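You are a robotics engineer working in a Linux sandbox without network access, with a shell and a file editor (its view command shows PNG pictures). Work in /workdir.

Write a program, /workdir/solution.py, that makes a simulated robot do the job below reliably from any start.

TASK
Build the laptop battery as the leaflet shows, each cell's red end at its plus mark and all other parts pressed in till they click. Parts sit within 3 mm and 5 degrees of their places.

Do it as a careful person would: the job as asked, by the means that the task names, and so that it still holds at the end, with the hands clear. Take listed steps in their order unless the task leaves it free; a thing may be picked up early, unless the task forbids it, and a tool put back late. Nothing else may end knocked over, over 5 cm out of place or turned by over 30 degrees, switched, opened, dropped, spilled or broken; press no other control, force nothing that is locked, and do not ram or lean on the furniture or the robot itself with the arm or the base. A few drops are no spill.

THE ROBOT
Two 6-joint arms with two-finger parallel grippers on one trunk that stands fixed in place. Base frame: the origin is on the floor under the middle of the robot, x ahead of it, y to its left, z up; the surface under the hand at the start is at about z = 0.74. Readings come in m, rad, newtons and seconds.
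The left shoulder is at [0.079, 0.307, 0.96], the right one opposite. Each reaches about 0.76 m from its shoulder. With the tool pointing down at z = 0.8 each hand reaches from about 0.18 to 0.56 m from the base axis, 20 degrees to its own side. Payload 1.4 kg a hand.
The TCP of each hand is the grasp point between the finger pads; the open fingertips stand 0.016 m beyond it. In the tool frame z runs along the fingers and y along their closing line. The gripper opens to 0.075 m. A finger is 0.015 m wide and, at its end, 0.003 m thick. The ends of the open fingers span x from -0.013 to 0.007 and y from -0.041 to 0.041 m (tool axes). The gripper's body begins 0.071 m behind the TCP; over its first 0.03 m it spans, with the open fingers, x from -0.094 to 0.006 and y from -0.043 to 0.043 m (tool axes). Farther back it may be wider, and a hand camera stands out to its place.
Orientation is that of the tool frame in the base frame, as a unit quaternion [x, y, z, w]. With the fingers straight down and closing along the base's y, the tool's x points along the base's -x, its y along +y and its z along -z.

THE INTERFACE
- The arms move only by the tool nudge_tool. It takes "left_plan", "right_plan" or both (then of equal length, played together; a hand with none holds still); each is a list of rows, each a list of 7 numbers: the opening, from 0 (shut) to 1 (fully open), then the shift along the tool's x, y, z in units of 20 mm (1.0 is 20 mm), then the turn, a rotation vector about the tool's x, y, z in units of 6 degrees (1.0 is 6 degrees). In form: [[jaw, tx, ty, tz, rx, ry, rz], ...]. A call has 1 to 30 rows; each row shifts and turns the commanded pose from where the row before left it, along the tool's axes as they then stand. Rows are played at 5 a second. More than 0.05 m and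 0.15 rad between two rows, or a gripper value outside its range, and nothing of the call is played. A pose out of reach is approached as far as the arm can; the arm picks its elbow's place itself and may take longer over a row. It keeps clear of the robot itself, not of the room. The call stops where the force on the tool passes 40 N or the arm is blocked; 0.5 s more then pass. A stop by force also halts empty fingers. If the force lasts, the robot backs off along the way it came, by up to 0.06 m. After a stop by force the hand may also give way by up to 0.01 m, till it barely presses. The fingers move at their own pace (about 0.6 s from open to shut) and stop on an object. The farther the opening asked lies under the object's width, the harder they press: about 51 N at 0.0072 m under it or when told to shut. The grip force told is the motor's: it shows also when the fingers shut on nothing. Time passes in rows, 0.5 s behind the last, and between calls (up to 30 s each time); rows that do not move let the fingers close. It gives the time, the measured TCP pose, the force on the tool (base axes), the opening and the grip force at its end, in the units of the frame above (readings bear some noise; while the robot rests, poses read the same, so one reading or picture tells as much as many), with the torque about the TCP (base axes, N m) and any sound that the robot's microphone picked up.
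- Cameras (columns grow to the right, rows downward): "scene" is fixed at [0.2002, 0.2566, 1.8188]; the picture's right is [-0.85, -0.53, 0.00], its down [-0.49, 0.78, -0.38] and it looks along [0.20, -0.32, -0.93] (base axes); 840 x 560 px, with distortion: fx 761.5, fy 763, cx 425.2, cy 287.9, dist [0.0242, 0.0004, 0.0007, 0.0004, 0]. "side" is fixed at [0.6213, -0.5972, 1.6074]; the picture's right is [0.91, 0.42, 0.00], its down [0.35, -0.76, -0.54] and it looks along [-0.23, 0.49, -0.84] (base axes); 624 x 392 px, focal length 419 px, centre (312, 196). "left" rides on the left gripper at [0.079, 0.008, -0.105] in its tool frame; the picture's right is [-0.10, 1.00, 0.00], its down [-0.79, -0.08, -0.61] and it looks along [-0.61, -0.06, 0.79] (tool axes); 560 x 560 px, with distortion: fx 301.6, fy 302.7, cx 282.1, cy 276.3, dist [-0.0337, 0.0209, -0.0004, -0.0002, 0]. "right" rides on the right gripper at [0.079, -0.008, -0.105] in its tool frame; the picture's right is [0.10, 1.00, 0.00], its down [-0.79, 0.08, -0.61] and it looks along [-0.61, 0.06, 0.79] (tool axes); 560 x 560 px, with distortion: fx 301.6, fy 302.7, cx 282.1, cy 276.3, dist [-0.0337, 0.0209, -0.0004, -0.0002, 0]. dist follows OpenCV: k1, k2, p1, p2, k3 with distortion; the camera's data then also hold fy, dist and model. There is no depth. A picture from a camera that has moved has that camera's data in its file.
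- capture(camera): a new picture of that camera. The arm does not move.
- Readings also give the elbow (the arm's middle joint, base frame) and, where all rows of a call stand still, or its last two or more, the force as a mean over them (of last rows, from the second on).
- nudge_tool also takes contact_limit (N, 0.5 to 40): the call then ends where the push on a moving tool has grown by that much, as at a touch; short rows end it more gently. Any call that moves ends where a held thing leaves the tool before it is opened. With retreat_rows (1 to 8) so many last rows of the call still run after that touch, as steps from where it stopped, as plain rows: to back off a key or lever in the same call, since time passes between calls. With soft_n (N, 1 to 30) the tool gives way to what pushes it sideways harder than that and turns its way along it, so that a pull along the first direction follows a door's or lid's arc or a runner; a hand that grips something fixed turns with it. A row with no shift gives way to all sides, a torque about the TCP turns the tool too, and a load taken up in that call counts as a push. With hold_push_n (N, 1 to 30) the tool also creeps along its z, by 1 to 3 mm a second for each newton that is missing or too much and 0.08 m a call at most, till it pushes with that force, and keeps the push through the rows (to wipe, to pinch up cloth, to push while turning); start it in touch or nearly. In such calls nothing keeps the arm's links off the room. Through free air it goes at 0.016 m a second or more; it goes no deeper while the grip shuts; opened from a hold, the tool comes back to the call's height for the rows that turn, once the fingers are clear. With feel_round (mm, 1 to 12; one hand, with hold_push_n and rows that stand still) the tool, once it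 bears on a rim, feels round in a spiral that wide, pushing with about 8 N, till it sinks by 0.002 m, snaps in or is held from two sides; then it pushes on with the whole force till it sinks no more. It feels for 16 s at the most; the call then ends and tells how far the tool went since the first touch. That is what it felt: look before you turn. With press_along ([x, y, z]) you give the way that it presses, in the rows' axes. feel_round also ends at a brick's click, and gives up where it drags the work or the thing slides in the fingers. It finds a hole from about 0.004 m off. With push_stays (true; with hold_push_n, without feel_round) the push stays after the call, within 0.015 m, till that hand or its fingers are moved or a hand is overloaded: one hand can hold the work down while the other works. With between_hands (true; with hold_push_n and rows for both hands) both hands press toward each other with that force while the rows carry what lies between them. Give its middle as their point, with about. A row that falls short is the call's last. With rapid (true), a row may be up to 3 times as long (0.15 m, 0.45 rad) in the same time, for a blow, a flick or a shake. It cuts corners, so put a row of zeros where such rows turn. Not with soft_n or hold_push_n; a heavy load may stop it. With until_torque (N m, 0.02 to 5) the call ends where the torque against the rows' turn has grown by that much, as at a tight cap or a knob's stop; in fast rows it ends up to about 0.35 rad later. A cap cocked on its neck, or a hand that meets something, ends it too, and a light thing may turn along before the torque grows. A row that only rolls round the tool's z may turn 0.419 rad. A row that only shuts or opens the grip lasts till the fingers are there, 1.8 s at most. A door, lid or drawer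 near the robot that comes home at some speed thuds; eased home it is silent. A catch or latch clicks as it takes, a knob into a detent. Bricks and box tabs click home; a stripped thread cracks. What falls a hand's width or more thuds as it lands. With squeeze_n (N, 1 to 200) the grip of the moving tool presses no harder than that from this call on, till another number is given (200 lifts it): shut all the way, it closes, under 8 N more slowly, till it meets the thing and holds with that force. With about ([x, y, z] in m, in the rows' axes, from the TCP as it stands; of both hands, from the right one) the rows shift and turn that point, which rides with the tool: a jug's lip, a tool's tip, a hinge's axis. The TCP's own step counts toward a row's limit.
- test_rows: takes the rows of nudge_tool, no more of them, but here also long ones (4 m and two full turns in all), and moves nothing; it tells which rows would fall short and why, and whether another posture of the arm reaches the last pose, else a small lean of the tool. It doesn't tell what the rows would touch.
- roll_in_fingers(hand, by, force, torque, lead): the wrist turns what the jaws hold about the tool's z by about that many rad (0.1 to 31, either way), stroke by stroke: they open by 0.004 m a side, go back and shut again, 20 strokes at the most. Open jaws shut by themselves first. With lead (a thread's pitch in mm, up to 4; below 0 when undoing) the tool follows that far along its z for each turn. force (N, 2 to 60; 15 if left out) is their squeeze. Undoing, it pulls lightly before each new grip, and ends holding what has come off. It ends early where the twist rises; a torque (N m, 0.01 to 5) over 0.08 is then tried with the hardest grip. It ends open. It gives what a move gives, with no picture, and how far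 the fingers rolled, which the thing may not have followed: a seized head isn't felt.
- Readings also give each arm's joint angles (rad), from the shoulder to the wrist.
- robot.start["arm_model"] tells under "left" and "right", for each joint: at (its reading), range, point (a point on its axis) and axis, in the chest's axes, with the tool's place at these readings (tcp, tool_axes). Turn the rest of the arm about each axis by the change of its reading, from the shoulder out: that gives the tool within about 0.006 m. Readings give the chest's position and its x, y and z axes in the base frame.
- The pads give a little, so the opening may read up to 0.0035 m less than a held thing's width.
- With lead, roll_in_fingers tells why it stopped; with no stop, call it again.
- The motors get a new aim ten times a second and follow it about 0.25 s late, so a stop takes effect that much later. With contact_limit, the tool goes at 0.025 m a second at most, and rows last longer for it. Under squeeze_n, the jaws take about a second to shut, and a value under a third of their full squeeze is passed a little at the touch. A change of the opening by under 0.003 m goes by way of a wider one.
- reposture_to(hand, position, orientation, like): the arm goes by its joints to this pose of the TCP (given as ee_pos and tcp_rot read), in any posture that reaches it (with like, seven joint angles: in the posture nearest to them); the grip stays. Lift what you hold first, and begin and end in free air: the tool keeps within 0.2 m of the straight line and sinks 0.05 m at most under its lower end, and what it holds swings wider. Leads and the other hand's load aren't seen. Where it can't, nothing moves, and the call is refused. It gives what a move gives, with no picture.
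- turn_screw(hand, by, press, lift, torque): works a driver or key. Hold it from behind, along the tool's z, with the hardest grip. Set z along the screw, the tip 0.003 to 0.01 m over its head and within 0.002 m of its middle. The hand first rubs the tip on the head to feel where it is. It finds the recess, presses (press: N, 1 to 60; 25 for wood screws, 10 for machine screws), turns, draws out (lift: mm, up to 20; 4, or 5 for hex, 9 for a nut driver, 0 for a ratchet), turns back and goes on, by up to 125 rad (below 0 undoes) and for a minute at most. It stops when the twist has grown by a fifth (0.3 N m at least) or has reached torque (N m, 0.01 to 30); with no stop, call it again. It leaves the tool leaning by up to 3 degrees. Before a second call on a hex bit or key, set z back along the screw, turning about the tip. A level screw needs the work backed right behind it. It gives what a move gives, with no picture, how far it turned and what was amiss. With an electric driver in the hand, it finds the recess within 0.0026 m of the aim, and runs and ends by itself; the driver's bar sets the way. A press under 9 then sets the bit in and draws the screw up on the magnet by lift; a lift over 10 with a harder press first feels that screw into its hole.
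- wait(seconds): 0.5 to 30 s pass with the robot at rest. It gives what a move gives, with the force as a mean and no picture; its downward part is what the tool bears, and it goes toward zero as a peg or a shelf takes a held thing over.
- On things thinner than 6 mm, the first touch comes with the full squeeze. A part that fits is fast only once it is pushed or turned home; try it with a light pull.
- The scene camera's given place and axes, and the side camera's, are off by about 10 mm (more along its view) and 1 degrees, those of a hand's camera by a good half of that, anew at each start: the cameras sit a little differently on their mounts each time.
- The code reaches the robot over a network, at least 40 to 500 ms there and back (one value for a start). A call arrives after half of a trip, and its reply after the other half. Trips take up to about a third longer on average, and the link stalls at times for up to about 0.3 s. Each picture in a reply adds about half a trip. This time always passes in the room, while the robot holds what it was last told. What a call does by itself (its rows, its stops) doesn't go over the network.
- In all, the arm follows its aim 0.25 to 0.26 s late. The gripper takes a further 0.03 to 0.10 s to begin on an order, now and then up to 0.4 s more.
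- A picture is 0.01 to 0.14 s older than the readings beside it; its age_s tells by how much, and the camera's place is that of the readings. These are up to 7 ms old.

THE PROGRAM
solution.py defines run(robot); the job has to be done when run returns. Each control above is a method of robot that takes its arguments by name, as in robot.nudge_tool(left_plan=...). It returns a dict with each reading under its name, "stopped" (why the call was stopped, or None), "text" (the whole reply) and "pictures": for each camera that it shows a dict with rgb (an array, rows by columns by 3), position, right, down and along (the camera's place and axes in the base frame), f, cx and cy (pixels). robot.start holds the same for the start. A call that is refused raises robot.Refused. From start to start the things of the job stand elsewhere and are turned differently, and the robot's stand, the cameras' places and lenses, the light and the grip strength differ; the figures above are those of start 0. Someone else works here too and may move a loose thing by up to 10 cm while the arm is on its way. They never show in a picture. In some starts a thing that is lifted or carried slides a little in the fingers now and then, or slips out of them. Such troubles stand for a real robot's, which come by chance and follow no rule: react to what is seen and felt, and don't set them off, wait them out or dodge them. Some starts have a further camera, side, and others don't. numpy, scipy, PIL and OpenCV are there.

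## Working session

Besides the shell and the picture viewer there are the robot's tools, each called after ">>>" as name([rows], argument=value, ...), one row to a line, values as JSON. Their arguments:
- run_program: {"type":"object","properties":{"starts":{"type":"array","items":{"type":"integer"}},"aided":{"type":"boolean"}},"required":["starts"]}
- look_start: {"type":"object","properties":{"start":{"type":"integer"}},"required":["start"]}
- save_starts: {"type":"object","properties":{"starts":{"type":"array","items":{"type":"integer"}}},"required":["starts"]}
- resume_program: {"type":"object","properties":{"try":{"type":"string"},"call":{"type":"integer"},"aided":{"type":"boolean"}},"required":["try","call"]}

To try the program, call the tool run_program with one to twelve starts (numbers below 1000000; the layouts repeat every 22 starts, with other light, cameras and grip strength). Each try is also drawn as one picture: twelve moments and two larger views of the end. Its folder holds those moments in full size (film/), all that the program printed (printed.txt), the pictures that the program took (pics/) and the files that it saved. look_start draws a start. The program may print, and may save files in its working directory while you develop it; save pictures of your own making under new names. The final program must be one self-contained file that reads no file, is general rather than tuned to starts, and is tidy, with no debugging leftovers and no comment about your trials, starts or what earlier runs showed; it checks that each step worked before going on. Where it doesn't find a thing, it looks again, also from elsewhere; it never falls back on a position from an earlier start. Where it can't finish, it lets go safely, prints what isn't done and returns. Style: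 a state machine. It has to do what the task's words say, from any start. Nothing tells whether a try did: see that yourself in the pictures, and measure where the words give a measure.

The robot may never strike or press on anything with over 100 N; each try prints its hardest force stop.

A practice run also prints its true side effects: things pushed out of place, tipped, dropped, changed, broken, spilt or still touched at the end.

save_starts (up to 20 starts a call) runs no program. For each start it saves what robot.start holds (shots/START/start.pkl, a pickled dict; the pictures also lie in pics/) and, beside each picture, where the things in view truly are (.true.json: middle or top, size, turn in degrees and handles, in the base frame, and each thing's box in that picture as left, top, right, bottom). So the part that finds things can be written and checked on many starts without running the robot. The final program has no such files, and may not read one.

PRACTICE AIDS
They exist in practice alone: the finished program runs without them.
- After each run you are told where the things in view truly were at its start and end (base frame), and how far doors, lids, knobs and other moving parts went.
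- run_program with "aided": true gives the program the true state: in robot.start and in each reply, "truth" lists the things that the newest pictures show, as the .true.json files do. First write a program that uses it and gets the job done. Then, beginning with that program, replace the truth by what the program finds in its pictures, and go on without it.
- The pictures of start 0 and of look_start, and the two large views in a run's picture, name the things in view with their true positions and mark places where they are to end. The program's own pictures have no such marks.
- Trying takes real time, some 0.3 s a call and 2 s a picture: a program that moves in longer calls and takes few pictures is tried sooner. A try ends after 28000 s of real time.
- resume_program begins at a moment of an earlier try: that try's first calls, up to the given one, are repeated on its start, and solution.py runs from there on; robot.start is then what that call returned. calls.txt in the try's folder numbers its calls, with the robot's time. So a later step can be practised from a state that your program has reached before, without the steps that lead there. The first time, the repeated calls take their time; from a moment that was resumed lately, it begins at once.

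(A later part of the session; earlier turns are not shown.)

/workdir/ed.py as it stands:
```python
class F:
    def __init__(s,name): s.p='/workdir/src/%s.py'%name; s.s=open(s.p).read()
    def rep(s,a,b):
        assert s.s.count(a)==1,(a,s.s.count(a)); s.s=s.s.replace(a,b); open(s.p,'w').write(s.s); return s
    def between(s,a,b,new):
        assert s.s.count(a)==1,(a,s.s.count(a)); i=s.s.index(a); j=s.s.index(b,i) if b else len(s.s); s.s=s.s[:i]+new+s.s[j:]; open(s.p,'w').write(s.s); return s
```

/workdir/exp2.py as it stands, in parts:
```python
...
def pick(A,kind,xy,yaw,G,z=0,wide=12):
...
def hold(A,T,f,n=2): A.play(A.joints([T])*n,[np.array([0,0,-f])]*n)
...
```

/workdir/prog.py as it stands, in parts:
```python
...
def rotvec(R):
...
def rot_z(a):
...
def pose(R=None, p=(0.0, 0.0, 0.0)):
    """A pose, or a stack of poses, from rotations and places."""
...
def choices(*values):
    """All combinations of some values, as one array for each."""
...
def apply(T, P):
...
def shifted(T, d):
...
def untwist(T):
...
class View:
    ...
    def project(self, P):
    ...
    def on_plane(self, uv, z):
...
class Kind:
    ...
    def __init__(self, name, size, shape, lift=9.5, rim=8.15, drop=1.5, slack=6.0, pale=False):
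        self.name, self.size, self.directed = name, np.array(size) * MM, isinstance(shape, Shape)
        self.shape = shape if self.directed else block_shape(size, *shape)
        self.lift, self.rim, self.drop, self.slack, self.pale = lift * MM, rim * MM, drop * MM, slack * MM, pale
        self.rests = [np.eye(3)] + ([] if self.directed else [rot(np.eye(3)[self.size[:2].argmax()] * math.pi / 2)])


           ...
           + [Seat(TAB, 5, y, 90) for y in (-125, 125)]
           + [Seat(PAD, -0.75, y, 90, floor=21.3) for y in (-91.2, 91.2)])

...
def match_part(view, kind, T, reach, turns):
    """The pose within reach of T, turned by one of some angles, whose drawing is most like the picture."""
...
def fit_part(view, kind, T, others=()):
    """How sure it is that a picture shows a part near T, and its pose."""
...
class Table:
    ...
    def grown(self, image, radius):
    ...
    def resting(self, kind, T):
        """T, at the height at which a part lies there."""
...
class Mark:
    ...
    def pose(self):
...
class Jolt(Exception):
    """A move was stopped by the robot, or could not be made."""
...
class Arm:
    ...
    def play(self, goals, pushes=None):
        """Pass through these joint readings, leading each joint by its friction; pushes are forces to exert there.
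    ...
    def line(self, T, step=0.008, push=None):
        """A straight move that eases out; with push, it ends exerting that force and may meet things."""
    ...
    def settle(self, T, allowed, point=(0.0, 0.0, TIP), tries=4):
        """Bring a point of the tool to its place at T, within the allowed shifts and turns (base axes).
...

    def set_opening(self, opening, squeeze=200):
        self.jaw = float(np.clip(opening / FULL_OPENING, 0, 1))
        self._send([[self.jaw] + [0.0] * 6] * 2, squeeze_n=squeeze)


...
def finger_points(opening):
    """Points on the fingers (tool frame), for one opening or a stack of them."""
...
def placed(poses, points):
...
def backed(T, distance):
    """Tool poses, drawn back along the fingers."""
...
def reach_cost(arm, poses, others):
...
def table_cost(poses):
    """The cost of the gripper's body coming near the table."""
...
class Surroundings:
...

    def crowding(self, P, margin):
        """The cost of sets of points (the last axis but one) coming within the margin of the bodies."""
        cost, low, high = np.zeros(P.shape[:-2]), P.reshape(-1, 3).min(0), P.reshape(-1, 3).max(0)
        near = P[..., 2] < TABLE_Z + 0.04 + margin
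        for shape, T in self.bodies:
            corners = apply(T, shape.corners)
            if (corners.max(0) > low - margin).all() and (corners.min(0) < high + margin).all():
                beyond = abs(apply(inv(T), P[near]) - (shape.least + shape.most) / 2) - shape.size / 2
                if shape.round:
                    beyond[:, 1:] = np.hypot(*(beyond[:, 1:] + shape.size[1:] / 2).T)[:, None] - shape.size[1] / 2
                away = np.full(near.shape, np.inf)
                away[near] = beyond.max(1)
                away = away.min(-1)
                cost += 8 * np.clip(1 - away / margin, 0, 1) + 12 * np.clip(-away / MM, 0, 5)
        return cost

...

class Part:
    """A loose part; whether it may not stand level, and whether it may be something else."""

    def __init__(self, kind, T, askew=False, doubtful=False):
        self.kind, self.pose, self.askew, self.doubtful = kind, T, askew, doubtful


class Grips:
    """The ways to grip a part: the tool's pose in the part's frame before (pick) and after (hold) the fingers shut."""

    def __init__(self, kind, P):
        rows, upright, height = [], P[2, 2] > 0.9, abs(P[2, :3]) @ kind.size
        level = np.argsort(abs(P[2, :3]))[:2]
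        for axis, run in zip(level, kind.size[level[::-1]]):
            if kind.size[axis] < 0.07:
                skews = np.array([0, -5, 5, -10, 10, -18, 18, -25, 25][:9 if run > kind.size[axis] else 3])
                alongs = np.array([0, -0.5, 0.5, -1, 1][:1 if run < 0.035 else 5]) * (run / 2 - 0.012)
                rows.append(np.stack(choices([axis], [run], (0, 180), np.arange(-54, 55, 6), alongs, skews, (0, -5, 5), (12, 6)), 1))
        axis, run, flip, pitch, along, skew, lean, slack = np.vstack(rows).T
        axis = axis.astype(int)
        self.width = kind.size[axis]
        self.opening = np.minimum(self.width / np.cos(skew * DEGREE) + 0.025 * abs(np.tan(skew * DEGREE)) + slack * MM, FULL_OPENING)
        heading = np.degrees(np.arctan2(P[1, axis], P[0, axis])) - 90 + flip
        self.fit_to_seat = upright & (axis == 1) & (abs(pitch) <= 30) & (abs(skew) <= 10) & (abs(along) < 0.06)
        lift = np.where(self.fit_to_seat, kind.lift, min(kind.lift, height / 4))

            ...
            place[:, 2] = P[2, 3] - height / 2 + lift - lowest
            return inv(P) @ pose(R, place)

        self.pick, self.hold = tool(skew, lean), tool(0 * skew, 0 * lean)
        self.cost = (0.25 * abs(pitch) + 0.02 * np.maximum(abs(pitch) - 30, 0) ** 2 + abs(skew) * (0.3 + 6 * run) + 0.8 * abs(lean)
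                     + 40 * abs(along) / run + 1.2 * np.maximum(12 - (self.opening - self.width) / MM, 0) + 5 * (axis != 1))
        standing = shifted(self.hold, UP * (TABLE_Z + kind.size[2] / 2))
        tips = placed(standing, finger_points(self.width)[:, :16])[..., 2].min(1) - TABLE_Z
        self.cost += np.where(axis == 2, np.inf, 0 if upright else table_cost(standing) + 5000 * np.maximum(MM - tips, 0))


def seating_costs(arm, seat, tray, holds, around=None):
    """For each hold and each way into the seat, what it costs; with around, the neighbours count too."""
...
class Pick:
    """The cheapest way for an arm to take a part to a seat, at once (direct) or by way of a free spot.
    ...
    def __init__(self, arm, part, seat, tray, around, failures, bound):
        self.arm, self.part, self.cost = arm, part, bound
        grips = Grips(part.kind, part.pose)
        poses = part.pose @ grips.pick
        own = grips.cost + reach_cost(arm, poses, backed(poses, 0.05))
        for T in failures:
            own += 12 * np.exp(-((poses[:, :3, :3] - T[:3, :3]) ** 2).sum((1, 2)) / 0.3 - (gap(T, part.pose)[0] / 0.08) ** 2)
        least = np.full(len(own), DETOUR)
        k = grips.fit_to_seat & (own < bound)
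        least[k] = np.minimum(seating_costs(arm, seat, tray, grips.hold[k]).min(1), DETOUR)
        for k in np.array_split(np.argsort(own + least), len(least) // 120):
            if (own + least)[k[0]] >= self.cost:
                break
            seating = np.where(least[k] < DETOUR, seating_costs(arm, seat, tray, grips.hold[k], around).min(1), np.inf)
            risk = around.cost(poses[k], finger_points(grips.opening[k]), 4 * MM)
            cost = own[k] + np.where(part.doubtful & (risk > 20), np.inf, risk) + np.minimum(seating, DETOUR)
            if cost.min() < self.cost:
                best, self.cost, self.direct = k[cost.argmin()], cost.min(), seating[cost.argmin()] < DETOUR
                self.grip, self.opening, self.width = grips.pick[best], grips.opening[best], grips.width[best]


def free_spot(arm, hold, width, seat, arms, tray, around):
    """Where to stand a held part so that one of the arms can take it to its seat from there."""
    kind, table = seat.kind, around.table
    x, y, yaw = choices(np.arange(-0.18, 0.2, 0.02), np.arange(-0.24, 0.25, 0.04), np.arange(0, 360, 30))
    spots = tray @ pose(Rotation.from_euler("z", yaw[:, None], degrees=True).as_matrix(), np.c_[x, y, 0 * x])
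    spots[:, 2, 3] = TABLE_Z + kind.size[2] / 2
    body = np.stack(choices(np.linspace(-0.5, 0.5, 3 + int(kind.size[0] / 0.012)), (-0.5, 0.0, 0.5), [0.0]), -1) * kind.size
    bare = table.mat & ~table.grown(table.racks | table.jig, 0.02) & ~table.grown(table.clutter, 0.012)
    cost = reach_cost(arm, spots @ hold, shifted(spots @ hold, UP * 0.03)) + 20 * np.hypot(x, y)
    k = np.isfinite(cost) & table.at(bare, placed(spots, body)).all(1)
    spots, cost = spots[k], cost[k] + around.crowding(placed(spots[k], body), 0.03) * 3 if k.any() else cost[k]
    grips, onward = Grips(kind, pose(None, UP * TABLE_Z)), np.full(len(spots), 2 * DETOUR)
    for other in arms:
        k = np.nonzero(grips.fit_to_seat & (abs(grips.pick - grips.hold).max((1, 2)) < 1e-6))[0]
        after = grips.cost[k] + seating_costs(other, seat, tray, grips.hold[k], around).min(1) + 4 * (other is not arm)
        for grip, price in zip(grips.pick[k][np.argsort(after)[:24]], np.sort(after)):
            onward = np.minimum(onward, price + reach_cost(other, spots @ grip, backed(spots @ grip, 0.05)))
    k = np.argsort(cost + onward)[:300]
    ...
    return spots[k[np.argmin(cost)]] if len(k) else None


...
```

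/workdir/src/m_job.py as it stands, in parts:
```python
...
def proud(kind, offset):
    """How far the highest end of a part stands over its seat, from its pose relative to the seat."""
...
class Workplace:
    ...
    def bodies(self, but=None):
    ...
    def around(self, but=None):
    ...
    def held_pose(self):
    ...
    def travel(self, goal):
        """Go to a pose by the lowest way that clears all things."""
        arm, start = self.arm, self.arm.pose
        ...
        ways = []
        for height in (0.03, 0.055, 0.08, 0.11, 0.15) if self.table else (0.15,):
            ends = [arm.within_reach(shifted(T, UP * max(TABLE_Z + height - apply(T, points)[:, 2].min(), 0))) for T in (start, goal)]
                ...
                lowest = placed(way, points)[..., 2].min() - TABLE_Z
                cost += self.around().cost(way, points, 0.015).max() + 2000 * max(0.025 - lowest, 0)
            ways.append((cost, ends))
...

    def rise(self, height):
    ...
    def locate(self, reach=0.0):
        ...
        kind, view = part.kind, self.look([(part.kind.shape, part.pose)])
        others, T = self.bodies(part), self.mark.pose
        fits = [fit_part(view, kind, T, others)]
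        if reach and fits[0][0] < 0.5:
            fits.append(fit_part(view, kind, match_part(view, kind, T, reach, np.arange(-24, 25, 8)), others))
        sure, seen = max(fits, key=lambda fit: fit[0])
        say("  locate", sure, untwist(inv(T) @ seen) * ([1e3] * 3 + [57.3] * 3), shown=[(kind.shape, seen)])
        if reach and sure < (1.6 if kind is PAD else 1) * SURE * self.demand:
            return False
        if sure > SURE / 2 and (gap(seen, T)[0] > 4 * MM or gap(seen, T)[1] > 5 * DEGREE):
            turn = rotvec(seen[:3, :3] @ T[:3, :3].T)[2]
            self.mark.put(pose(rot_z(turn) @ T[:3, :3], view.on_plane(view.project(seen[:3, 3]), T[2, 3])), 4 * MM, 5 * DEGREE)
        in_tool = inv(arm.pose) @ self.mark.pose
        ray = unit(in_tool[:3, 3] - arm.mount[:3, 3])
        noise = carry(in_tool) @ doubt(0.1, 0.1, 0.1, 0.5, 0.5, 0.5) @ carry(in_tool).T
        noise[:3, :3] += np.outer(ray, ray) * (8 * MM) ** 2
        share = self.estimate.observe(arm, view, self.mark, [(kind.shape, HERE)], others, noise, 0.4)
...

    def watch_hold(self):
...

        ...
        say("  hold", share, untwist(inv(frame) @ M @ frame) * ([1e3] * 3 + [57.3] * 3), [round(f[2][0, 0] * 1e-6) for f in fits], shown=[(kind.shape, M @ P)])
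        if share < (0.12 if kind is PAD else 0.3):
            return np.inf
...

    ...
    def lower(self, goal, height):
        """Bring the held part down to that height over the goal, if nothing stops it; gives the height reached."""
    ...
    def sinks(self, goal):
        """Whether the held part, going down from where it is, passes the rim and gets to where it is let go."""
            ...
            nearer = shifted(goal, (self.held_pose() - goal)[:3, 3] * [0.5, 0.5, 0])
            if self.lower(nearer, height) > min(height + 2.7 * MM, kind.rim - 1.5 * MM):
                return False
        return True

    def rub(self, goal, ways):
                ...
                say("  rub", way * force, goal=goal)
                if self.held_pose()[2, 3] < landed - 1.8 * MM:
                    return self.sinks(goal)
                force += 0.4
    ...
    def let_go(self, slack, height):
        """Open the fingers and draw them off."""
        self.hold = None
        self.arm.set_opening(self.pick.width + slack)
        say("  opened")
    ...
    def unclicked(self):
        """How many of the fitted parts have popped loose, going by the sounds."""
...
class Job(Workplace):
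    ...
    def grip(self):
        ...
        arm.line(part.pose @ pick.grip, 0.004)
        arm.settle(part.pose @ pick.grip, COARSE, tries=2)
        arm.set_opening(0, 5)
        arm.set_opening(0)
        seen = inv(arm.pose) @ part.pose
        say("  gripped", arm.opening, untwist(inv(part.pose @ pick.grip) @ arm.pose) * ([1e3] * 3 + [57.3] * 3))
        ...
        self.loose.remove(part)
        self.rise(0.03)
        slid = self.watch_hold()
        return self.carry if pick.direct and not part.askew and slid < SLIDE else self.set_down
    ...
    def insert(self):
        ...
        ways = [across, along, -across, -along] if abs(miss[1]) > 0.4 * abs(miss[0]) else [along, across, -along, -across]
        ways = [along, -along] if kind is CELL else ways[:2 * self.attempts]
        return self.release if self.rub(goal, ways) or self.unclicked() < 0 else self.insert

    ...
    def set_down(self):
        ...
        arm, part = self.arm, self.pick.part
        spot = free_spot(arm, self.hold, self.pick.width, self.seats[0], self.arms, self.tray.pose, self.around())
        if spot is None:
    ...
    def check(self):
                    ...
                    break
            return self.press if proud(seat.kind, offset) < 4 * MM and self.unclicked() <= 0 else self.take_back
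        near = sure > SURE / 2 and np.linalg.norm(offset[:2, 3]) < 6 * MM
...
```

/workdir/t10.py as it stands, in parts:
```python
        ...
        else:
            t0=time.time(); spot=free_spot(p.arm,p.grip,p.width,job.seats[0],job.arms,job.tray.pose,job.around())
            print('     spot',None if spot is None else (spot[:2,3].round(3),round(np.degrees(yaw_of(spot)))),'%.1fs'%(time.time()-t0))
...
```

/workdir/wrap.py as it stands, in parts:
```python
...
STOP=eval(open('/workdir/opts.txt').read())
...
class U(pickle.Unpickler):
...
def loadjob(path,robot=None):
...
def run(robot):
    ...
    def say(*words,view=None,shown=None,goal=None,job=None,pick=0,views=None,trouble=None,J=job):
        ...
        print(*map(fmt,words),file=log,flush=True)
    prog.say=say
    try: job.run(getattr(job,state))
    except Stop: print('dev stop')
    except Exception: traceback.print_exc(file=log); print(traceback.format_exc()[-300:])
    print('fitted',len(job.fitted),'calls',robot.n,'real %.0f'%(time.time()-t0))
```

```bash
cd /workdir; export OMP_NUM_THREADS=1; python - <<'E'
from ed import F
m=F('m_job'); k=F('k_plan'); e=F('e_parts'); h=F('h_arm')
# travel
m.rep('for height in (0.03, 0.055, 0.08, 0.11, 0.15) if','for height in (0.055, 0.08, 0.11, 0.15) if')
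m.rep('2000 * max(0.025 - lowest, 0)','2000 * max(0.045 - lowest, 0)')
# relax
h.rep('''    def set_opening(''','''    def relax(self):
        """Take the strain off the joints, so that the tool stays put when it is freed."""
        self.way = np.zeros(6)
        self.play([self.q], [np.zeros(3)])

    def set_opening(''')
m.rep('''        self.hold = None
        self.arm.set_opening(self.pick.width + slack)''','''        self.arm.relax()
        self.hold = None
        self.arm.set_opening(self.pick.width + slack)''')
# pad, rub
e.rep('floor=21.3','floor=22.3')
m.rep('''            if self.lower(nearer, height) > min(height + 2.7 * MM, kind.rim - 1.5 * MM):
                return False''','''            caught = self.lower(nearer, height) > min(height + 2.7 * MM, kind.rim - 1.5 * MM)
            if caught or self.unclicked() < 0:
                return self.unclicked() < 0''')
m.rep('''                if self.held_pose()[2, 3] < landed - 1.8 * MM:
                    return self.sinks(goal)''','''                if self.unclicked() < 0 or self.held_pose()[2, 3] < landed - 1.8 * MM:
                    return self.unclicked() < 0 or self.sinks(goal)''')
m.rep('''        ways = [along, -along] if kind is CELL else ways[:2 * self.attempts]
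        return self.release if self.rub(goal, ways) or self.unclicked() < 0 else self.insert''','''        return self.release if self.rub(goal, ways[:2 * self.attempts]) else self.insert''')
m.rep('''        if share < (0.12 if kind is PAD else 0.3):''','''        if share < 0.12:''')
m.rep('''            return self.press if proud(seat.kind, offset) < 4 * MM and self.unclicked() <= 0 else self.take_back''',
'''            if proud(seat.kind, offset) > 4 * MM or self.unclicked() > 0:
                return self.take_back
            return self.tick_off if self.unclicked() < 0 else self.press''')
m.rep('''        self.rise(0.03)
        return self.choose if self.hold is None''','''        if self.hold is None and self.arm.jaw == 0 and self.arm.opening > 2 * MM:
            self.arm.set_opening(self.arm.opening + 0.01)
        self.rise(0.03)
        return self.choose if self.hold is None''')
m.rep('''        arm.settle(part.pose @ pick.grip, COARSE, tries=2)
        arm.set_opening(0, 5)''','''        arm.settle(part.pose @ pick.grip, COARSE, tries=2)
        if gap(arm.pose, part.pose @ pick.grip)[0] > 7 * MM:
            raise Jolt("the fingers do not get round the part")
        arm.set_opening(0, 5)''')
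# rests
e.rep('''        self.rests = [np.eye(3)] + ([] if self.directed else [rot(np.eye(3)[self.size[:2].argmax()] * math.pi / 2)])''',
'''        self.long = self.size[:2].argmax()
        self.rests = [rot(np.eye(3)[self.long] * turn * DEGREE) for turn in ((0,) if self.directed else (0, 90, -90))]''')
m.between('''        others, T = self.bodies(part), self.mark.pose''','''        in_tool = inv(arm.pose) @ self.mark.pose''','''        others, T = self.bodies(part), self.mark.pose
        sure, seen = fit_part(view, kind, T, others)
        if reach and sure < 0.7:
            for rest in kind.rests if sure < 0.5 else kind.rests[1:]:
                U = self.table.resting(kind, self.mark.pose @ pose(rest)) if rest is not kind.rests[0] else self.mark.pose
                fit = fit_part(view, kind, match_part(view, kind, U, reach, np.arange(-24, 25, 8)), others)
                if U[2, 2] > -0.5 and fit[0] > sure + 0.15 * (rest is not kind.rests[0]):
                    (sure, seen), T = fit, U
        say("  locate", sure, untwist(inv(self.mark.pose) @ seen) * ([1e3] * 3 + [57.3] * 3), shown=[(kind.shape, seen)])
        if reach and sure < (1.6 if kind is PAD else 1) * SURE * self.demand:
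            return False
        if sure > SURE / 2 and (gap(seen, self.mark.pose)[0] > 4 * MM or gap(seen, self.mark.pose)[1] > 5 * DEGREE):
            turn = rotvec(seen[:3, :3] @ T[:3, :3].T)[2]
            self.mark.put(pose(rot_z(turn) @ T[:3, :3], view.on_plane(view.project(seen[:3, 3]), T[2, 3])), 4 * MM, 5 * DEGREE)
''')
m.rep('spot = free_spot(arm, self.hold, self.pick.width, self.seats[0],','spot = free_spot(self.pick, self.hold, self.seats[0],')
# planner
k.between('''    def crowding(''','''class Part:''','''    def crowding(self, P, margin, radius=0.0):
        """The cost of sets of balls (the last axis but one) coming within the margin of the bodies."""
        cost, low, high = np.zeros(P.shape[:-2]), P.reshape(-1, 3).min(0), P.reshape(-1, 3).max(0)
        near = P[..., 2] < TABLE_Z + 0.04 + margin + radius
        for shape, T in self.bodies:
            corners = apply(T, shape.corners)
            if (corners.max(0) > low - margin - radius).all() and (corners.min(0) < high + margin + radius).all():
                beyond = abs(apply(inv(T), P[near]) - (shape.least + shape.most) / 2) - shape.size / 2
                if shape.round:
                    beyond[:, 1:] = np.hypot(*(beyond[:, 1:] + shape.size[1:] / 2).T)[:, None] - shape.size[1] / 2
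                away = np.full(near.shape, np.inf)
                away[near] = beyond.max(1) - radius
                away = away.min(-1)
                cost += 8 * np.clip(1 - away / margin, 0, 1) + 12 * np.clip(-away / MM, 0, 5)
        return cost

    def cost(self, poses, points, margin):
        """The cost of the hand, with these further points, standing at each of the poses."""
        fingers, body = placed(poses, points), placed(poses, BULK)
        P = np.concatenate([fingers, body], -2)
        height, cost = P[..., 2] - TABLE_Z, table_cost(poses) + 500 * np.maximum(0.13 - P[..., 0].min(-1), 0)
        for heights, weight in ((self.table.heights, 1000), (self.table.near_heights, 300)):
            top = self.table.at(heights, P)
            cost += weight * np.clip(np.where(top > 0, top + 0.005 - height, 0).max(-1), 0, 0.04)
        return cost + self.crowding(fingers, margin) + self.crowding(body, 3 * MM, 7 * MM)


''')
k.rep('''                alongs = np.array([0, -0.5, 0.5, -1, 1][:1 if run < 0.035 else 5]) * (run / 2 - 0.012)
''','''                alongs = np.array([0, -0.5, 0.5, -1, 1]) * (run / 2 - 0.012) if run > 0.035 else [0] if upright else [-run / 6, run / 6]
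''')
k.rep('''        self.cost += np.where(axis == 2, np.inf, 0 if upright else table_cost(standing) + 5000 * np.maximum(MM - tips, 0))
''','''        erecting = np.where(axis == kind.long, table_cost(standing) + 5000 * np.maximum(MM - tips, 0), np.inf)
        self.stands = upright | (erecting < DETOUR)
        self.cost += 0 if upright else np.where(self.stands, erecting, 2 * DETOUR)
''')
k.rep('''    """The ways to grip a part: the tool's pose in the part's frame before (pick) and after (hold) the fingers shut."""''',
'''    """The ways to grip a part: the tool's pose in the part's frame before (pick) and after (hold) the fingers shut.

    Some let a toppled part be stood up; by the others it can only be moved as it lies."""''')
k.rep('''                self.grip, self.opening, self.width = grips.pick[best], grips.opening[best], grips.width[best]
''','''                self.grip, self.opening, self.width = grips.pick[best], grips.opening[best], grips.width[best]
                self.rest = np.eye(3) if grips.stands[best] else part.pose[:3, :3]
''')
k.between('def free_spot(',None,'''def free_spot(pick, hold, seat, arms, tray, around):
    """Where to put a held part so that one of the arms can take it to its seat, or stand it up, from there."""
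    arm, kind, table = pick.arm, seat.kind, around.table
    x, y, yaw = choices(np.arange(-0.18, 0.2, 0.02), np.arange(-0.24, 0.25, 0.04), np.arange(0, 360, 30))
    spots = tray @ pose(Rotation.from_euler("z", yaw[:, None], degrees=True).as_matrix() @ pick.rest, np.c_[x, y, 0 * x])
    spots[:, 2, 3] = TABLE_Z + abs(pick.rest[2]) @ kind.size / 2
    body = np.stack(choices(*(np.linspace(-size / 2, size / 2, 2 + int(size / 0.012)) for size in kind.size)), -1)
    bare = table.mat & ~table.grown(table.racks | table.jig, 0.02) & ~table.grown(table.clutter, 0.012)
    cost = reach_cost(arm, spots @ hold, shifted(spots @ hold, UP * 0.03)) + 20 * np.hypot(x, y) + 60 * np.maximum(0.3 - spots[:, 0, 3], 0)
    k = np.isfinite(cost) & table.at(bare, placed(spots, body)).all(1)
    if not k.any():
        return None
    spots, cost = spots[k], cost[k] + 3 * around.crowding(placed(spots[k], body), 0.03)
    grips, onward, next_grips = Grips(kind, pose(pick.rest, UP * TABLE_Z)), np.full(len(spots), 3 * DETOUR), 0 * spots + hold
    upright = pick.rest[2, 2] > 0.9
    k = np.nonzero((grips.fit_to_seat if upright else grips.stands) & (abs(grips.pick - grips.hold).max((1, 2)) < 1e-6))[0]
    for other in arms if len(k) else ():
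        after = grips.cost[k] + 4 * (other is not arm) + (seating_costs(other, seat, tray, grips.hold[k], around).min(1) if upright else 0)
        for grip, price in zip(grips.pick[k][np.argsort(after)[:24]], np.sort(after)):
            price = price + reach_cost(other, spots @ grip, backed(spots @ grip, 0.05))
            next_grips[price < onward], onward = grip, np.minimum(onward, price)
    k = np.argsort(cost + onward)[:400]
    cost = cost[k] + onward[k] + sum(around.cost(spots[k] @ T, finger_points(pick.width + 0.012), 6 * MM) for T in (hold, next_grips[k]))
    return spots[k[cost.argmin()]]
''')
E
sed -i 's/spot=free_spot(p.arm,p.grip,p.width,job.seats/spot=free_spot(p,p.grip,job.seats/' t10.py
sed -i "s/    for p in job.loose: p.doubtful=.*/    for p in job.loose: p.doubtful=getattr(p,'doubtful',False)\n    if job.pick and not hasattr(job.pick,'rest'): job.pick.rest=np.eye(3)/" wrap.py
cat > t22.py <<'E'
"t22.py run call: plan for each remaining block part as if it had toppled"
exec(open('wrap.py').read())
job=loadjob(glob.glob('runs/%s*/j/%04d_*'%(sys.argv[1],int(sys.argv[2])))[0])
def desc(T): return 'tilt %2.0f toolyaw %4.0f low %.1f'%(np.degrees(np.arccos(min(1,-T[2,2])))*np.sign(T[2,0]),np.degrees(np.arctan2(T[1,1],T[0,1]))-90,(apply(T,BULK)[:,2].min()-TABLE_Z)*1e3)
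for part in list(job.loose):
    kind=part.kind
    if kind.directed or kind.name[:4] not in sys.argv[3]: continue
    seat=[s for s in job.seats if s.kind is kind][0]; keep=part.pose; part.pose=job.table.resting(kind,keep@pose(kind.rests[1])); print(kind.name,keep[:2,3])
    for step in range(4):
        t0=time.time(); p=min((Pick(a,part,seat,job.tray.pose,job.around(part),[],300) for a in job.arms),key=lambda p:p.cost)
        if p.cost>=300: print('   none'); break
        s='   %s %.0f %s %s stands %d'%(p.arm.hand,p.cost,'direct' if p.direct else 'STAGED',desc(part.pose@p.grip),p.rest[2,2]>0.9)
        if p.direct: print(s); break
        g=Grips(kind,part.pose); hold=g.hold[abs(g.pick-p.grip).max((1,2)).argmin()]
        spot=free_spot(p,hold,seat,job.arms,job.tray.pose,job.around(part)); print(s,'->',spot[:2,3].round(2),desc(spot@hold),'risk %.0f'%job.around(part).cost((spot@hold)[None],finger_points(p.width+0.012),0.006)[0],'%.1fs'%(time.time()-t0)); part.pose=spot
    part.pose=keep
E
python t22.py 033_start6 88 "cont conn char heat lock grey prot"
```

```text
contact plate [ 0.3165 -0.2056]
   right 95 STAGED tilt  0 toolyaw   16 low 88.2 stands 0 -> [ 0.45 -0.18] tilt  0 toolyaw  -75 low 88.2 risk 0 1.1s
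   right 63 STAGED tilt -48 toolyaw   15 low 10.2 stands 1 -> [ 0.27 -0.14] tilt 42 toolyaw -241 low 10.9 risk 3 1.1s
   right 0 direct tilt  0 toolyaw   29 low 96.5 stands 1
contact plate [ 0.4445 -0.2675]
   right 109 STAGED tilt -30 toolyaw  -28 low 51.7 stands 0 -> [ 0.49 -0.02] tilt -30 toolyaw -266 low 53.0 risk 0 1.5s
   left 64 STAGED tilt -48 toolyaw   -1 low 10.2 stands 1 -> [0.31 0.06] tilt 42 toolyaw -151 low 10.9 risk 9 1.0s
   right 0 direct tilt  0 toolyaw -241 low 96.5 stands 1
contact plate [ 0.6051 -0.1891]
   right 110 STAGED tilt -30 toolyaw   53 low 51.8 stands 0 -> [ 0.49 -0.02] tilt -30 toolyaw   -1 low 53.0 risk 0 0.9s
   right 62 STAGED tilt -48 toolyaw   89 low 10.2 stands 1 -> [ 0.27 -0.14] tilt 42 toolyaw -241 low 10.9 risk 3 1.0s
   right 0 direct tilt  0 toolyaw   29 low 96.5 stands 1
contact plate [ 0.2686 -0.237 ]
   right 95 STAGED tilt  0 toolyaw   82 low 88.2 stands 0 -> [ 0.45 -0.18] tilt  0 toolyaw -100 low 88.2 risk 0 1.0s
   left 62 STAGED tilt -48 toolyaw  -10 low 10.2 stands 1 -> [0.31 0.06] tilt 42 toolyaw -151 low 10.9 risk 9 1.2s
   right 0 direct tilt  0 toolyaw -241 low 96.5 stands 1
protection board [ 0.2984 -0.0294]
   left 95 STAGED tilt -0 toolyaw  -90 low 88.8 stands 0 -> [ 0.31 -0.06] tilt -0 toolyaw  -91 low 88.8 risk 0 0.8s
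   left 95 STAGED tilt  0 toolyaw  -91 low 88.8 stands 0 -> [ 0.31 -0.06] tilt  0 toolyaw  -92 low 88.8 risk 0 0.9s
   left 95 STAGED tilt  0 toolyaw  -92 low 88.8 stands 0 -> [ 0.31 -0.06] tilt  0 toolyaw  -94 low 88.8 risk 0 0.9s
   left 95 STAGED tilt -0 toolyaw  -94 low 88.8 stands 0 -> [ 0.31 -0.06] tilt -0 toolyaw  -95 low 88.8 risk 0 1.0s
connector block [ 0.4749 -0.0854]
   left 85 STAGED tilt 36 toolyaw   67 low 17.8 stands 1 -> [0.47 0.1 ] tilt -54 toolyaw   -1 low -0.3 risk 20 1.1s
   left 0 direct tilt  0 toolyaw  -91 low 96.5 stands 1
charge gauge [ 0.3334 -0.1507]
   left 102 STAGED tilt  0 toolyaw   54 low 88.8 stands 0 -> [ 0.31 -0.14] tilt  0 toolyaw -157 low 88.8 risk 0 0.7s
   left 62 STAGED tilt -48 toolyaw   23 low 10.7 stands 1 -> [ 0.31 -0.14] tilt 42 toolyaw -151 low 10.2 risk 8 0.6s
   left 3 direct tilt -6 toolyaw  -61 low 96.1 stands 1
heat sensor [0.2924 0.0344]
   left 62 STAGED tilt -48 toolyaw  -67 low 10.7 stands 1 -> [0.31 0.06] tilt 42 toolyaw -151 low 10.2 risk 6 0.6s
   right 0 direct tilt  0 toolyaw -241 low 96.5 stands 1
locking tab [ 0.3754 -0.1859]
   right 97 STAGED tilt  0 toolyaw   73 low 90.5 stands 0 -> [ 0.41 -0.18] tilt  0 toolyaw  -18 low 90.5 risk 0 0.7s
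   left 56 STAGED tilt -48 toolyaw  -18 low 12.5 stands 1 -> [0.27 0.06] tilt 42 toolyaw   89 low 9.5 risk 4 0.6s
   right 1 direct tilt  0 toolyaw   89 low 96.5 stands 1
locking tab [ 0.2336 -0.0856]
   left 61 STAGED tilt -48 toolyaw  -61 low 12.5 stands 1 -> [0.27 0.06] tilt 42 toolyaw   89 low 9.5 risk 4 0.6s
   right 1 direct tilt  0 toolyaw   89 low 96.5 stands 1
grey pad [ 0.2362 -0.2021]
   right 102 STAGED tilt -0 toolyaw   74 low 89.8 stands 0 -> [ 0.25 -0.02] tilt -0 toolyaw  -17 low 89.8 risk 0 0.6s
   right 70 STAGED tilt -48 toolyaw   73 low 11.8 stands 1 -> [ 0.27 -0.18] tilt 42 toolyaw -241 low 4.2 risk 8 0.6s
   right 0 direct tilt  0 toolyaw   29 low 91.0 stands 1
grey pad [ 0.3568 -0.2499]
   left 70 STAGED tilt -48 toolyaw  -62 low 11.8 stands 1 -> [0.25 0.06] tilt 42 toolyaw -121 low 4.2 risk 16 0.6s
   right 0 direct tilt  0 toolyaw  -31 low 91.0 stands 1
```

```bash
cd /workdir; export OMP_NUM_THREADS=1; python - <<'E'
s=open('wrap.py').read()
s=s.replace('''    prog.say=say
''','''    prog.say=say
    todo=list(STOP.get('drop',[])); real=Job.carry
    def carry(self):
        name=self.seats[0].kind.name[:4]
        if name not in todo: return real(self)
        todo.remove(name); A=self.arm
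        if STOP.get('over'): self.travel(shifted(self.tray.pose@self.seats[0].pose@self.hold,UP*0.03))
        else: A.line(shifted(A.pose,-0.015*UP)@pose(rot([0.6,0,0])))
        A.set_opening(0.045); self.rise(0.03); A.set_opening(0); raise Jolt('SABOTAGE')
    Job.carry=carry
''')
open('wrap.py','w').write(s)
E
python t10.py 3 2>&1 | cut -c1-110; ls runs/033_start6/j | head; echo "dict(truth=1,time=1500,n=8,resume=('033_start6',190),drop=['cont','conn','char','heat'])" > opts.txt
```

```text
start 3 [0.3925 0.0465] -1.026847128155411
  act plate  left cost   1.7 direct at [0.332 0.028] tilt  0 toolyaw -110 open 17.0/5.0 along  -0  1.2s
  act plate right cost   0.0 direct at [ 0.41  -0.142] tilt  0 toolyaw   69 open 17.0/5.0 along   0  0.9s
  act plate  left cost   8.4 direct at [0.447 0.007] tilt  0 toolyaw -112 open 17.0/5.0 along  -0  0.6s
  act plate  left cost  29.3 direct at [0.602 0.137] tilt 19 toolyaw -135 open 17.0/5.0 along  -8  0.3s
  ion board right cost  10.0 direct at [ 0.35 -0.21] tilt 18 toolyaw    9 open 19.0/7.0 along  -0  0.3s
  tor block  left cost   0.0 direct at [ 0.298 -0.017] tilt  0 toolyaw  -81 open 19.0/7.0 along  -0  0.4s
  rge gauge right cost   0.0 direct at [ 0.241 -0.229] tilt  0 toolyaw   24 open 19.0/7.0 along  -0  0.2s
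  at sensor  left cost   3.3 direct at [0.315 0.166] tilt  6 toolyaw  -97 open 19.0/7.0 along   0  0.2s
  cell       left cost   0.0 direct at [0.376 0.27 ] tilt  0 toolyaw  -91 open 30.0/18.0 along   0  1.6s
  cell       left cost   0.0 direct at [0.418 0.27 ] tilt  0 toolyaw  -91 open 30.0/18.0 along   0  1.4s
  cell       left cost   0.0 direct at [0.46  0.269] tilt  0 toolyaw  -91 open 30.0/18.0 along   0  1.1s
  cell       left cost   0.0 direct at [0.237 0.284] tilt  0 toolyaw   41 open 30.0/18.0 along   0  0.8s
  cell       left cost   4.9 direct at [0.312 0.322] tilt  6 toolyaw  -94 open 30.0/18.0 along  -0  0.6s
  cell       left cost  16.5 direct at [0.568 0.234] tilt 30 toolyaw   26 open 30.0/18.0 along   0  0.3s
  lid        left cost   4.0 direct at [0.517 0.065] tilt  5 toolyaw  -87 open 67.6/55.6 along   0  0.3s
  cking tab  left cost  12.1 direct at [ 0.237 -0.05 ] tilt  6 toolyaw   -8 open 42.0/30.0 along   0  0.4s
  cking tab right cost  42.5 STAGED at [ 0.589 -0.236] tilt 30 toolyaw  -20 open 26.0/14.0 along  -0  0.1s
     spot (array([0.312, 0.048]), 179) 0.3s
  cking tab  left cost   0.8 direct at [0.312 0.048] tilt  0 toolyaw   -1 open 42.0/30.0 along  -0  0.2s
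  grey pad  right cost   6.0 direct at [0.217 0.013] tilt  0 toolyaw -183 open 23.2/11.2 along   0  0.2s
  grey pad  right cost  63.9 STAGED at [ 0.673 -0.169] tilt 48 toolyaw    0 open 36.0/11.2 along   0  0.1s
     spot (array([0.312, 0.048]), 179) 0.3s
  grey pad   left cost   0.0 direct at [0.312 0.048] tilt  0 toolyaw   -1 open 23.2/11.2 along  -0  0.1s
0088_choose.pkl
0091_grip.pkl
0098_carry.pkl
0100_insert.pkl
0107_check.pkl
0108_press.pkl
0114_choose.pkl
0116_grip.pkl
0123_carry.pkl
0127_insert.pkl
```

>>> resume_program(try="033_start6", call=190, aided=true)

```text
start 6: the program ran to its end; ended at 1271 s after 659 calls; force stops 0; side effects: none; picture: runs/034_start6/film.png
truly, at the start (base frame, m): green cell middle [0.241, 0.244, 0.749], turned -143.0 degrees; green cell middle [0.289, 0.158, 0.749], turned -112.0 degrees; green cell middle [0.384, 0.275, 0.753], turned -90.0 degrees; green cell middle [0.426, 0.275, 0.753], turned -90.0 degrees; green cell middle [0.468, 0.275, 0.753], turned -90.0 degrees; green cell middle [0.51, 0.275, 0.753], turned -90.0 degrees; orange contact plate middle [0.287, -0.212, 0.749], turned 173.0 degrees; orange contact plate middle [0.335, -0.179, 0.749], turned -73.0 degrees; orange contact plate middle [0.624, -0.155, 0.749], turned 152.0 degrees; orange contact plate middle [0.464, -0.238, 0.749], turned -114.0 degrees; green protection board middle [0.313, -0.002, 0.748], turned -89.0 degrees; white connector block middle [0.492, -0.054, 0.749], turned -30.0 degrees; blue charge gauge middle [0.349, -0.124, 0.748], turned -35.0 degrees; yellow heat sensor middle [0.305, 0.062, 0.748], turned 23.0 degrees; black battery lid middle [0.568, 0.107, 0.749], turned -71.0 degrees; red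 locking tab middle [0.394, -0.158, 0.748], turned 75.0 degrees
truly, at the end (base frame, m): green cell middle [0.241, 0.244, 0.749], turned -143.0 degrees; green cell middle [0.29, 0.157, 0.749], turned -111.0 degrees; green cell middle [0.384, 0.275, 0.753], turned -90.0 degrees; green cell middle [0.426, 0.275, 0.753], turned -90.0 degrees; green cell middle [0.468, 0.275, 0.753], turned -90.0 degrees; green cell middle [0.51, 0.275, 0.753], turned -90.0 degrees; orange contact plate middle [0.405, 0.014, 0.758], turned 91.0 degrees; orange contact plate middle [0.406, -0.058, 0.758], turned -90.0 degrees; orange contact plate middle [0.403, 0.157, 0.758], turned 90.0 degrees; orange contact plate middle [0.405, 0.085, 0.758], turned 91.0 degrees; green protection board middle [0.313, -0.002, 0.748], turned -89.0 degrees; white connector block middle [0.492, -0.054, 0.749], turned -30.0 degrees; blue charge gauge middle [0.349, -0.124, 0.748], turned -35.0 degrees; yellow heat sensor middle [0.305, 0.062, 0.748], turned 23.0 degrees; black battery lid middle [0.587, 0.059, 0.749], turned -71.0 degrees; red locking tab middle [0.394, -0.158, 0.748], turned 75.0 degrees
Giving up: the contact plate would not go in.
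Not done: contact plate, protection board, connector block, charge gauge, heat sensor, cell, cell, cell, cell, cell, cell, lid, locking tab, locking tab, grey pad, grey pad
fitted 3 calls 849 real 653
```

```bash
cd /workdir; python ev.py 034; python lg.py 034 190 330 | cut -c1-330
```

```text
034_start6 | 3:plate@190 h9.2/0.8 SET_D@205 Jolt('SABOTAGE') RECOV@230 SEARC@230 stg95 moved SET_D@246 stg62 SEARC@263 stg95 moved SET_D@282 stg62 h-9.1/0.7 SET_D@306 r6 TAKE_@382 SET_D@395 h3.1/1.0 SET_D@417 ins r3 TAKE_@492 SET_D@505 ins r4 TAKE_@583 SET_D@595 ins TAKE_@666 SET_D@679 ins TAKE_@754 SET_D@768 ins r TAKE_@847 ABAND@847

CHOOSE@190 #3 contact plate | pick right 39.6 direct [0.605 -0.189 0.749] yaw 61 tilt 30 toolyaw 53 open 19.2 w 5.0 along 0
APPROACH@190 | locate 0.56 [1.8 0 -2.1 -2.3 0 -0.3] | share 0.774
GRIP@194 | locate 0.522 [4.9 -2.2 -2.6 -2.2 0.2 -0.7] | share 0.733 | gripped 0.003 [-5.4 -2.6 -6.9 0.6 -0.3 -0.4] | hold 0.765 [9.2 0.2 0 0 0 0] [1, 9]
SET_DOWN@205 | hold 1 [0.1 0.2 0 0.1 0 0.9] [9, 9] | lowered [2.1 0.7 -1.1 0.1 -0.4 0.2] F [0.8 -0.3 2.3] | opened
CHOOSE@214 #3 contact plate | pick left 0 direct [0.313 0.103 0.749] yaw 59 tilt 0 toolyaw 59 open 17.0 w 5.0 along 0
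APPROACH@214 | locate 0.877 [-2.6 -1.4 0 -0.6 -0.2 -0.2] | share 1
GRIP@218 | locate 0.695 [-0.1 -0.2 -0.3 -0.3 -0.3 -0.1] | share 1 | gripped 0.0033 [0.9 0 -0.4 -0.1 0 0.3] | hold 0.957 [-0.1 0 0 -0.1 0 -0.1] [46, 46]
CARRY@226 | JOLT Jolt('SABOTAGE')
RECOVER@230
SEARCH@230
CHOOSE@235 #3 contact plate | pick left 0 direct [0.319 0.099 0.749] yaw 62 tilt 0 toolyaw -118 open 17.0 w 5.0 along -0
APPROACH@235 | locate 0.832 [-0.4 -7.3 -6.1 90.3 -0.3 0] | share 1
CHOOSE@237 #3 contact plate | pick left 95 STAGED [0.325 0.095 0.742] yaw 62 tilt 0 toolyaw -118 open 30.0 w 18.0 along -0
APPROACH@237 | locate 0.868 [0 0.3 0 -0.1 -0.1 0.3] | share 1
GRIP@239 | locate 0.893 [0.1 0.2 0 0.5 -0.1 0] | share 1 | gripped 0.0166 [-0.8 -0.9 1.2 0.1 -0.1 0.1] | hold 0.826 [-0.3 0.2 0 0 0 0.1] [263, 263]
SET_DOWN@246 | hold 0.497 [-0.1 -0.1 0 0 0 -0.1] [166, 165] | lowered [-0.5 -0.1 -0.6 0 0.2 -0.1] F [-0.3 0 2.1] | opened
CHOOSE@256 #3 contact plate | pick left 61.6 STAGED [0.473 0.099 0.742] yaw -89 tilt 48 toolyaw 1 open 52.0 w 40.0 along 0
APPROACH@256 | locate 0.4 [0.5 0 -0.3 1.8 -0.3 -0.3] | share 0.369
GRIP@260 | locate 0 [0.7 -2.1 4.4 -0.3 -3.3 -0.3] | share 0
SEARCH@263
CHOOSE@269 #3 contact plate | pick left 2.56e-07 direct [0.481 0.099 0.749] yaw 91 tilt 0 toolyaw -269 open 17.0 w 5.0 along -0
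APPROACH@269 | locate 0.717 [-0.8 7 -6.3 89.8 0.5 0.2] | share 1
CHOOSE@271 #3 contact plate | pick left 95 STAGED [0.474 0.098 0.742] yaw 91 tilt 0 toolyaw -89 open 30.0 w 18.0 along -0
APPROACH@271 | locate 0.711 [0.3 0 0.1 -0.3 -0.1 0] | share 0.991
GRIP@274 | locate 0.517 [0 -0.1 0.2 0 -0.1 0.4] | share 0.875 | gripped 0.0166 [-0.4 0.8 1.1 0.2 0.1 0.1] | hold 0.577 [0.4 0 0 0 0 -0.2] [178, 178]
SET_DOWN@282 | hold 0.497 [0 0 0 0 0 0.1] [141, 135] | lowered [-0.1 -0.4 0 0 0 0.1] F [2 -0.3 4] | opened
CHOOSE@292 #3 contact plate | pick left 61.6 STAGED [0.491 0.018 0.742] yaw -90 tilt 48 toolyaw -0 open 52.0 w 40.0 along 0
APPROACH@292 | locate 0.557 [0.7 -0.4 -2.1 1.5 0.3 0.1] | share 0.78
GRIP@296 | locate 0.543 [0.1 -0.4 -0.9 1.6 0.1 -0.1] | share 0.5 | gripped 0.0389 [0.2 0 -0.9 -0.2 0 0] | hold 0.658 [-9.1 -0.2 0 0 0 0.1] [7, 28]
SET_DOWN@306 | hold 0.796 [0.1 0 0 0 0 -0.1] [873, 872] | lowered [0.8 -0.8 10 -0.5 0.3 0.1] F [-6.1 9.4 30.6] | opened
CHOOSE@315 #3 contact plate | pick left 2.56e-07 direct [0.273 0.061 0.749] yaw -1 tilt 0 toolyaw -1 open 17.0 w 5.0 along 0
APPROACH@315 | locate 0.9 [3.3 -0.2 0.2 -0.2 -0.1 -1.2] | share 1
GRIP@319 | locate 0.859 [0.2 0 -0.5 -0.6 -0.4 -0.2] | share 1 | gripped 0.0033 [0.8 1.6 1 -0.1 0.1 0.1] | hold 1 [0 -0.1 0 -0.1 0 -0.3] [44, 44]
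CARRY@326 | hold 1 [-0.2 0.1 0 0 0 -0.1] [46, 46]
INSERT@330 | hold 1 [0 0 0 0 0 0.1] [47, 47] | settled [0.8 -0.7 9.9 0.3 -0.1 -0.1] F [0.1 0.3 0] | lowered [0.4 -0.7 8.1 0.1 -0.2 -0.1] F [-0.3 0.1 4.7] | rub [0 0.7 0] [0.9 -0.4 8 0.1 -0.2 -0.1] F [0.2 -1.9 4.5] | rub [0 1.1 0] [0.9 0.3 7.8 0 -0.2 -0.3] F [0 -0.7 5.7] | rub [0 1.5 0] [0.7 0.9 7.5 0 -0.3 -0.2] F [-1 -1.1 4.6] |
```

```bash
cd /workdir; grep -h "look" runs/034_start6/log.txt | grep -o "pic[0-9]* (.*" | awk 'NR<40' | cut -c1-110 | tr '\n' ';' | cut -c1-1800; echo; python lg.py 034 330 420 | cut -c1-700 | grep -v "^GRIP\|^APPR"; C=200,200,400 S=330 python ov.py 034 237 239 256 260 296 298 306 319 2>&1 | tail -1; ls runs/034_start6/o | head -30 | tr '\n' ' '
```

```text
pic205 ([0.627, -0.156, 0.783], 144.0, 6);pic209 ([0.323, 0.129, 0.781], 151.0, 2);pic218 ([0.325, 0.13, 0.749], 150.0, 0);pic220 ([0.325, 0.13, 0.749], 150.0, 0);pic226 ([0.326, 0.129, 0.78], 149.0, 0);pic233 ([0.337, 0.124, 0.742], -27.0, 90);pic237 ([0.337, 0.124, 0.742], -27.0, 90);pic239 ([0.337, 0.124, 0.742], -27.0, 90);pic241 ([0.337, 0.124, 0.742], -27.0, 90);pic246 ([0.337, 0.124, 0.772], -27.0, 91);pic251 ([0.486, 0.131, 0.773], 170.0, 91);pic260 ([0.405, 0.086, 0.758], 90.0, 0);pic262 ([0.405, 0.086, 0.758], 90.0, 0);pic269 ([0.487, 0.131, 0.742], 2.0, 90);pic271 ([0.487, 0.131, 0.742], 2.0, 90);pic274 ([0.487, 0.131, 0.742], 2.0, 90);pic276 ([0.487, 0.131, 0.742], 2.0, 90);pic282 ([0.489, 0.13, 0.772], 151.0, 90);pic287 ([0.506, 0.05, 0.774], 125.0, 90);pic296 ([0.405, 0.014, 0.758], 90.0, 0);pic306 ([0.507, 0.049, 0.773], 60.0, 90);pic310 ([0.285, 0.089, 0.776], 90.0, 179);pic319 ([0.288, 0.089, 0.749], 89.0, 180);pic321 ([0.288, 0.089, 0.749], 89.0, 180);pic326 ([0.288, 0.091, 0.779], 89.0, 180);pic330 ([0.405, 0.157, 0.787],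 91.0, 180) ([0.405, 0.086, 0.758], 90.0, 0);pic332 ([0.406, 0.157, 0.775], 91.0, 180) ([0.405, 0.086, 0.758], 90.0, 0);pic349 ([0.404, 0.157, 0.758], 90.0, 180) ([0.405, 0.086, 0.758], 91.0, 0);pic358 ([0.404, 0.157, 0.758], 91.0, 180) ([0.405, 0.086, 0.758], 91.0, 0);pic366 ([0.404, 0.157, 0.758], 91.0, 180) ([0.405, 0.086, 0.758], 91.0, 0);pic374 ([0.403, 0.157, 0.758], 91.0, 180) ([0.405, 0.086, 0.758], 91.0, 0);pic382 ([0.403, 0.157, 0.758], 91.0, 180) ([0.405, 0.086, 0.758], 91.0, 0);pic385 ([0.403, 0.157, 0.758], 91.0, 180) ([0.405, 0.086, 0.758], 91.0, 0);pic387 ([0.403, 0.157, 0.758], 91.0, 180) ([0.405, 0.086, 0.758], 91.0, 0);pic395 ([0.403, 0.157, 0.788], 91.0, 179) ([0.405, 0.086, 0.758], 91.0, 0);pic399 ([0.484, 0.09, 0.


INSERT@330 | hold 1 [0 0 0 0 0 0.1] [47, 47] | settled [0.8 -0.7 9.9 0.3 -0.1 -0.1] F [0.1 0.3 0] | lowered [0.4 -0.7 8.1 0.1 -0.2 -0.1] F [-0.3 0.1 4.7] | rub [0 0.7 0] [0.9 -0.4 8 0.1 -0.2 -0.1] F [0.2 -1.9 4.5] | rub [0 1.1 0] [0.9 0.3 7.8 0 -0.2 -0.3] F [0 -0.7 5.7] | rub [0 1.5 0] [0.7 0.9 7.5 0 -0.3 -0.2] F [-1 -1.1 4.6] | rub [0 1.9 0] [0.5 1.8 7.5 -0.1 -0.1 0] F [-0.5 -0.4 4.9] | rub [-1.5 0 0] [-0.3 1 7.9 -0.1 0 0.2] F [1 -0.9 3.2] | rub [-1.9 0 0] [-3.5 1.5 4 0.1 0.1 0.1] F [-0.2 0.8 0.4] | lowered [0.7 -0.1 1.9 0 -0.1 0] F [-1.6 0.3 0.2] | lowered [-0.5 0.4 1.9 0 -0.1 -0.1] F [-1.6 1.2 0.2]
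RELEASE@345 | opened
CHECK@348 | inspect 0.614 [-0.3 0.1 0.5 -0.5 -0.1 0]
PRESS@349 | tap 6 [1.1 -0.1 -1] | tap 11 [0.7 -0.2 -1.6] | tap 16 [1.1 0 -1.9] | tapped | inspect 0.52 [-0.9 0 0.3 -0.6 -0.1 -0.1] | tap 8 [0.9 0 -0.8] | tap 16 [0.9 -0.1 -1.5] | tapped | inspect 0.516 [-1.3 -0.2 0.3 -0.5 0 0.2] | tap 8 [0.5 0 -1.6] | tap 16 [0.8 0.9 -1.8] | tapped | inspect 0.517 [-0.8 -0.5 0.4 -0.5 -0.1 0] | tap 12 [-0.1 -0.7 -1.7] | tap 24 [0.1 -0.2 -2.4] | tapped | inspect 0.532 [-0.9 -0.2 0.3 -0.8 -0.1 0.3]
TAKE_BACK@382
CHOOSE@382 #3 contact plate | pick left 0 direct [0.392 0.127 0.761] yaw -1 tilt 0 toolyaw -1 open 17.0 w 5.0 along 0
SET_DOWN@395 | hold 0.978 [-0.7 -0.2 0 -0.1 0 -0.2] [45, 46] | lowered [0.1 1.1 5.1 0.4 -0.1 -0.1] F [0.2 -0.5 6.1] | opened
CHOOSE@404 #3 contact plate | pick left 0 direct [0.473 0.059 0.749] yaw -91 tilt 0 toolyaw -91 open 17.0 w 5.0 along 0
SET_DOWN@417 | hold 1 [0 0 0 0 0 -0.1] [45, 45] | lowered [-0.6 0.4 -2.9 0.1 -0.1 0] F [-0.7 0.9 1.6] | opened
IndexError: list index out of range
0194.jpg 0196.jpg 0205.jpg 0209.jpg 0218.jpg 0220.jpg 0226.jpg 0237.jpg 0239.jpg 0241.jpg 0246.jpg 0251.jpg 0260.jpg 0262.jpg 0271.jpg 0274.jpg 0276.jpg 0282.jpg 0287.jpg 0296.jpg 0298.jpg 0306.jpg 0310.jpg 0319.jpg 0321.jpg 0326.jpg 0330.jpg 0332.jpg 0349.jpg 0358.jpg 
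```

```bash
cd /workdir; C=200,200,400 S=330 python ov.py 034 237 241 260 262 296 298 306 310 2>&1 | tail -1
```

```text
(no output)
```

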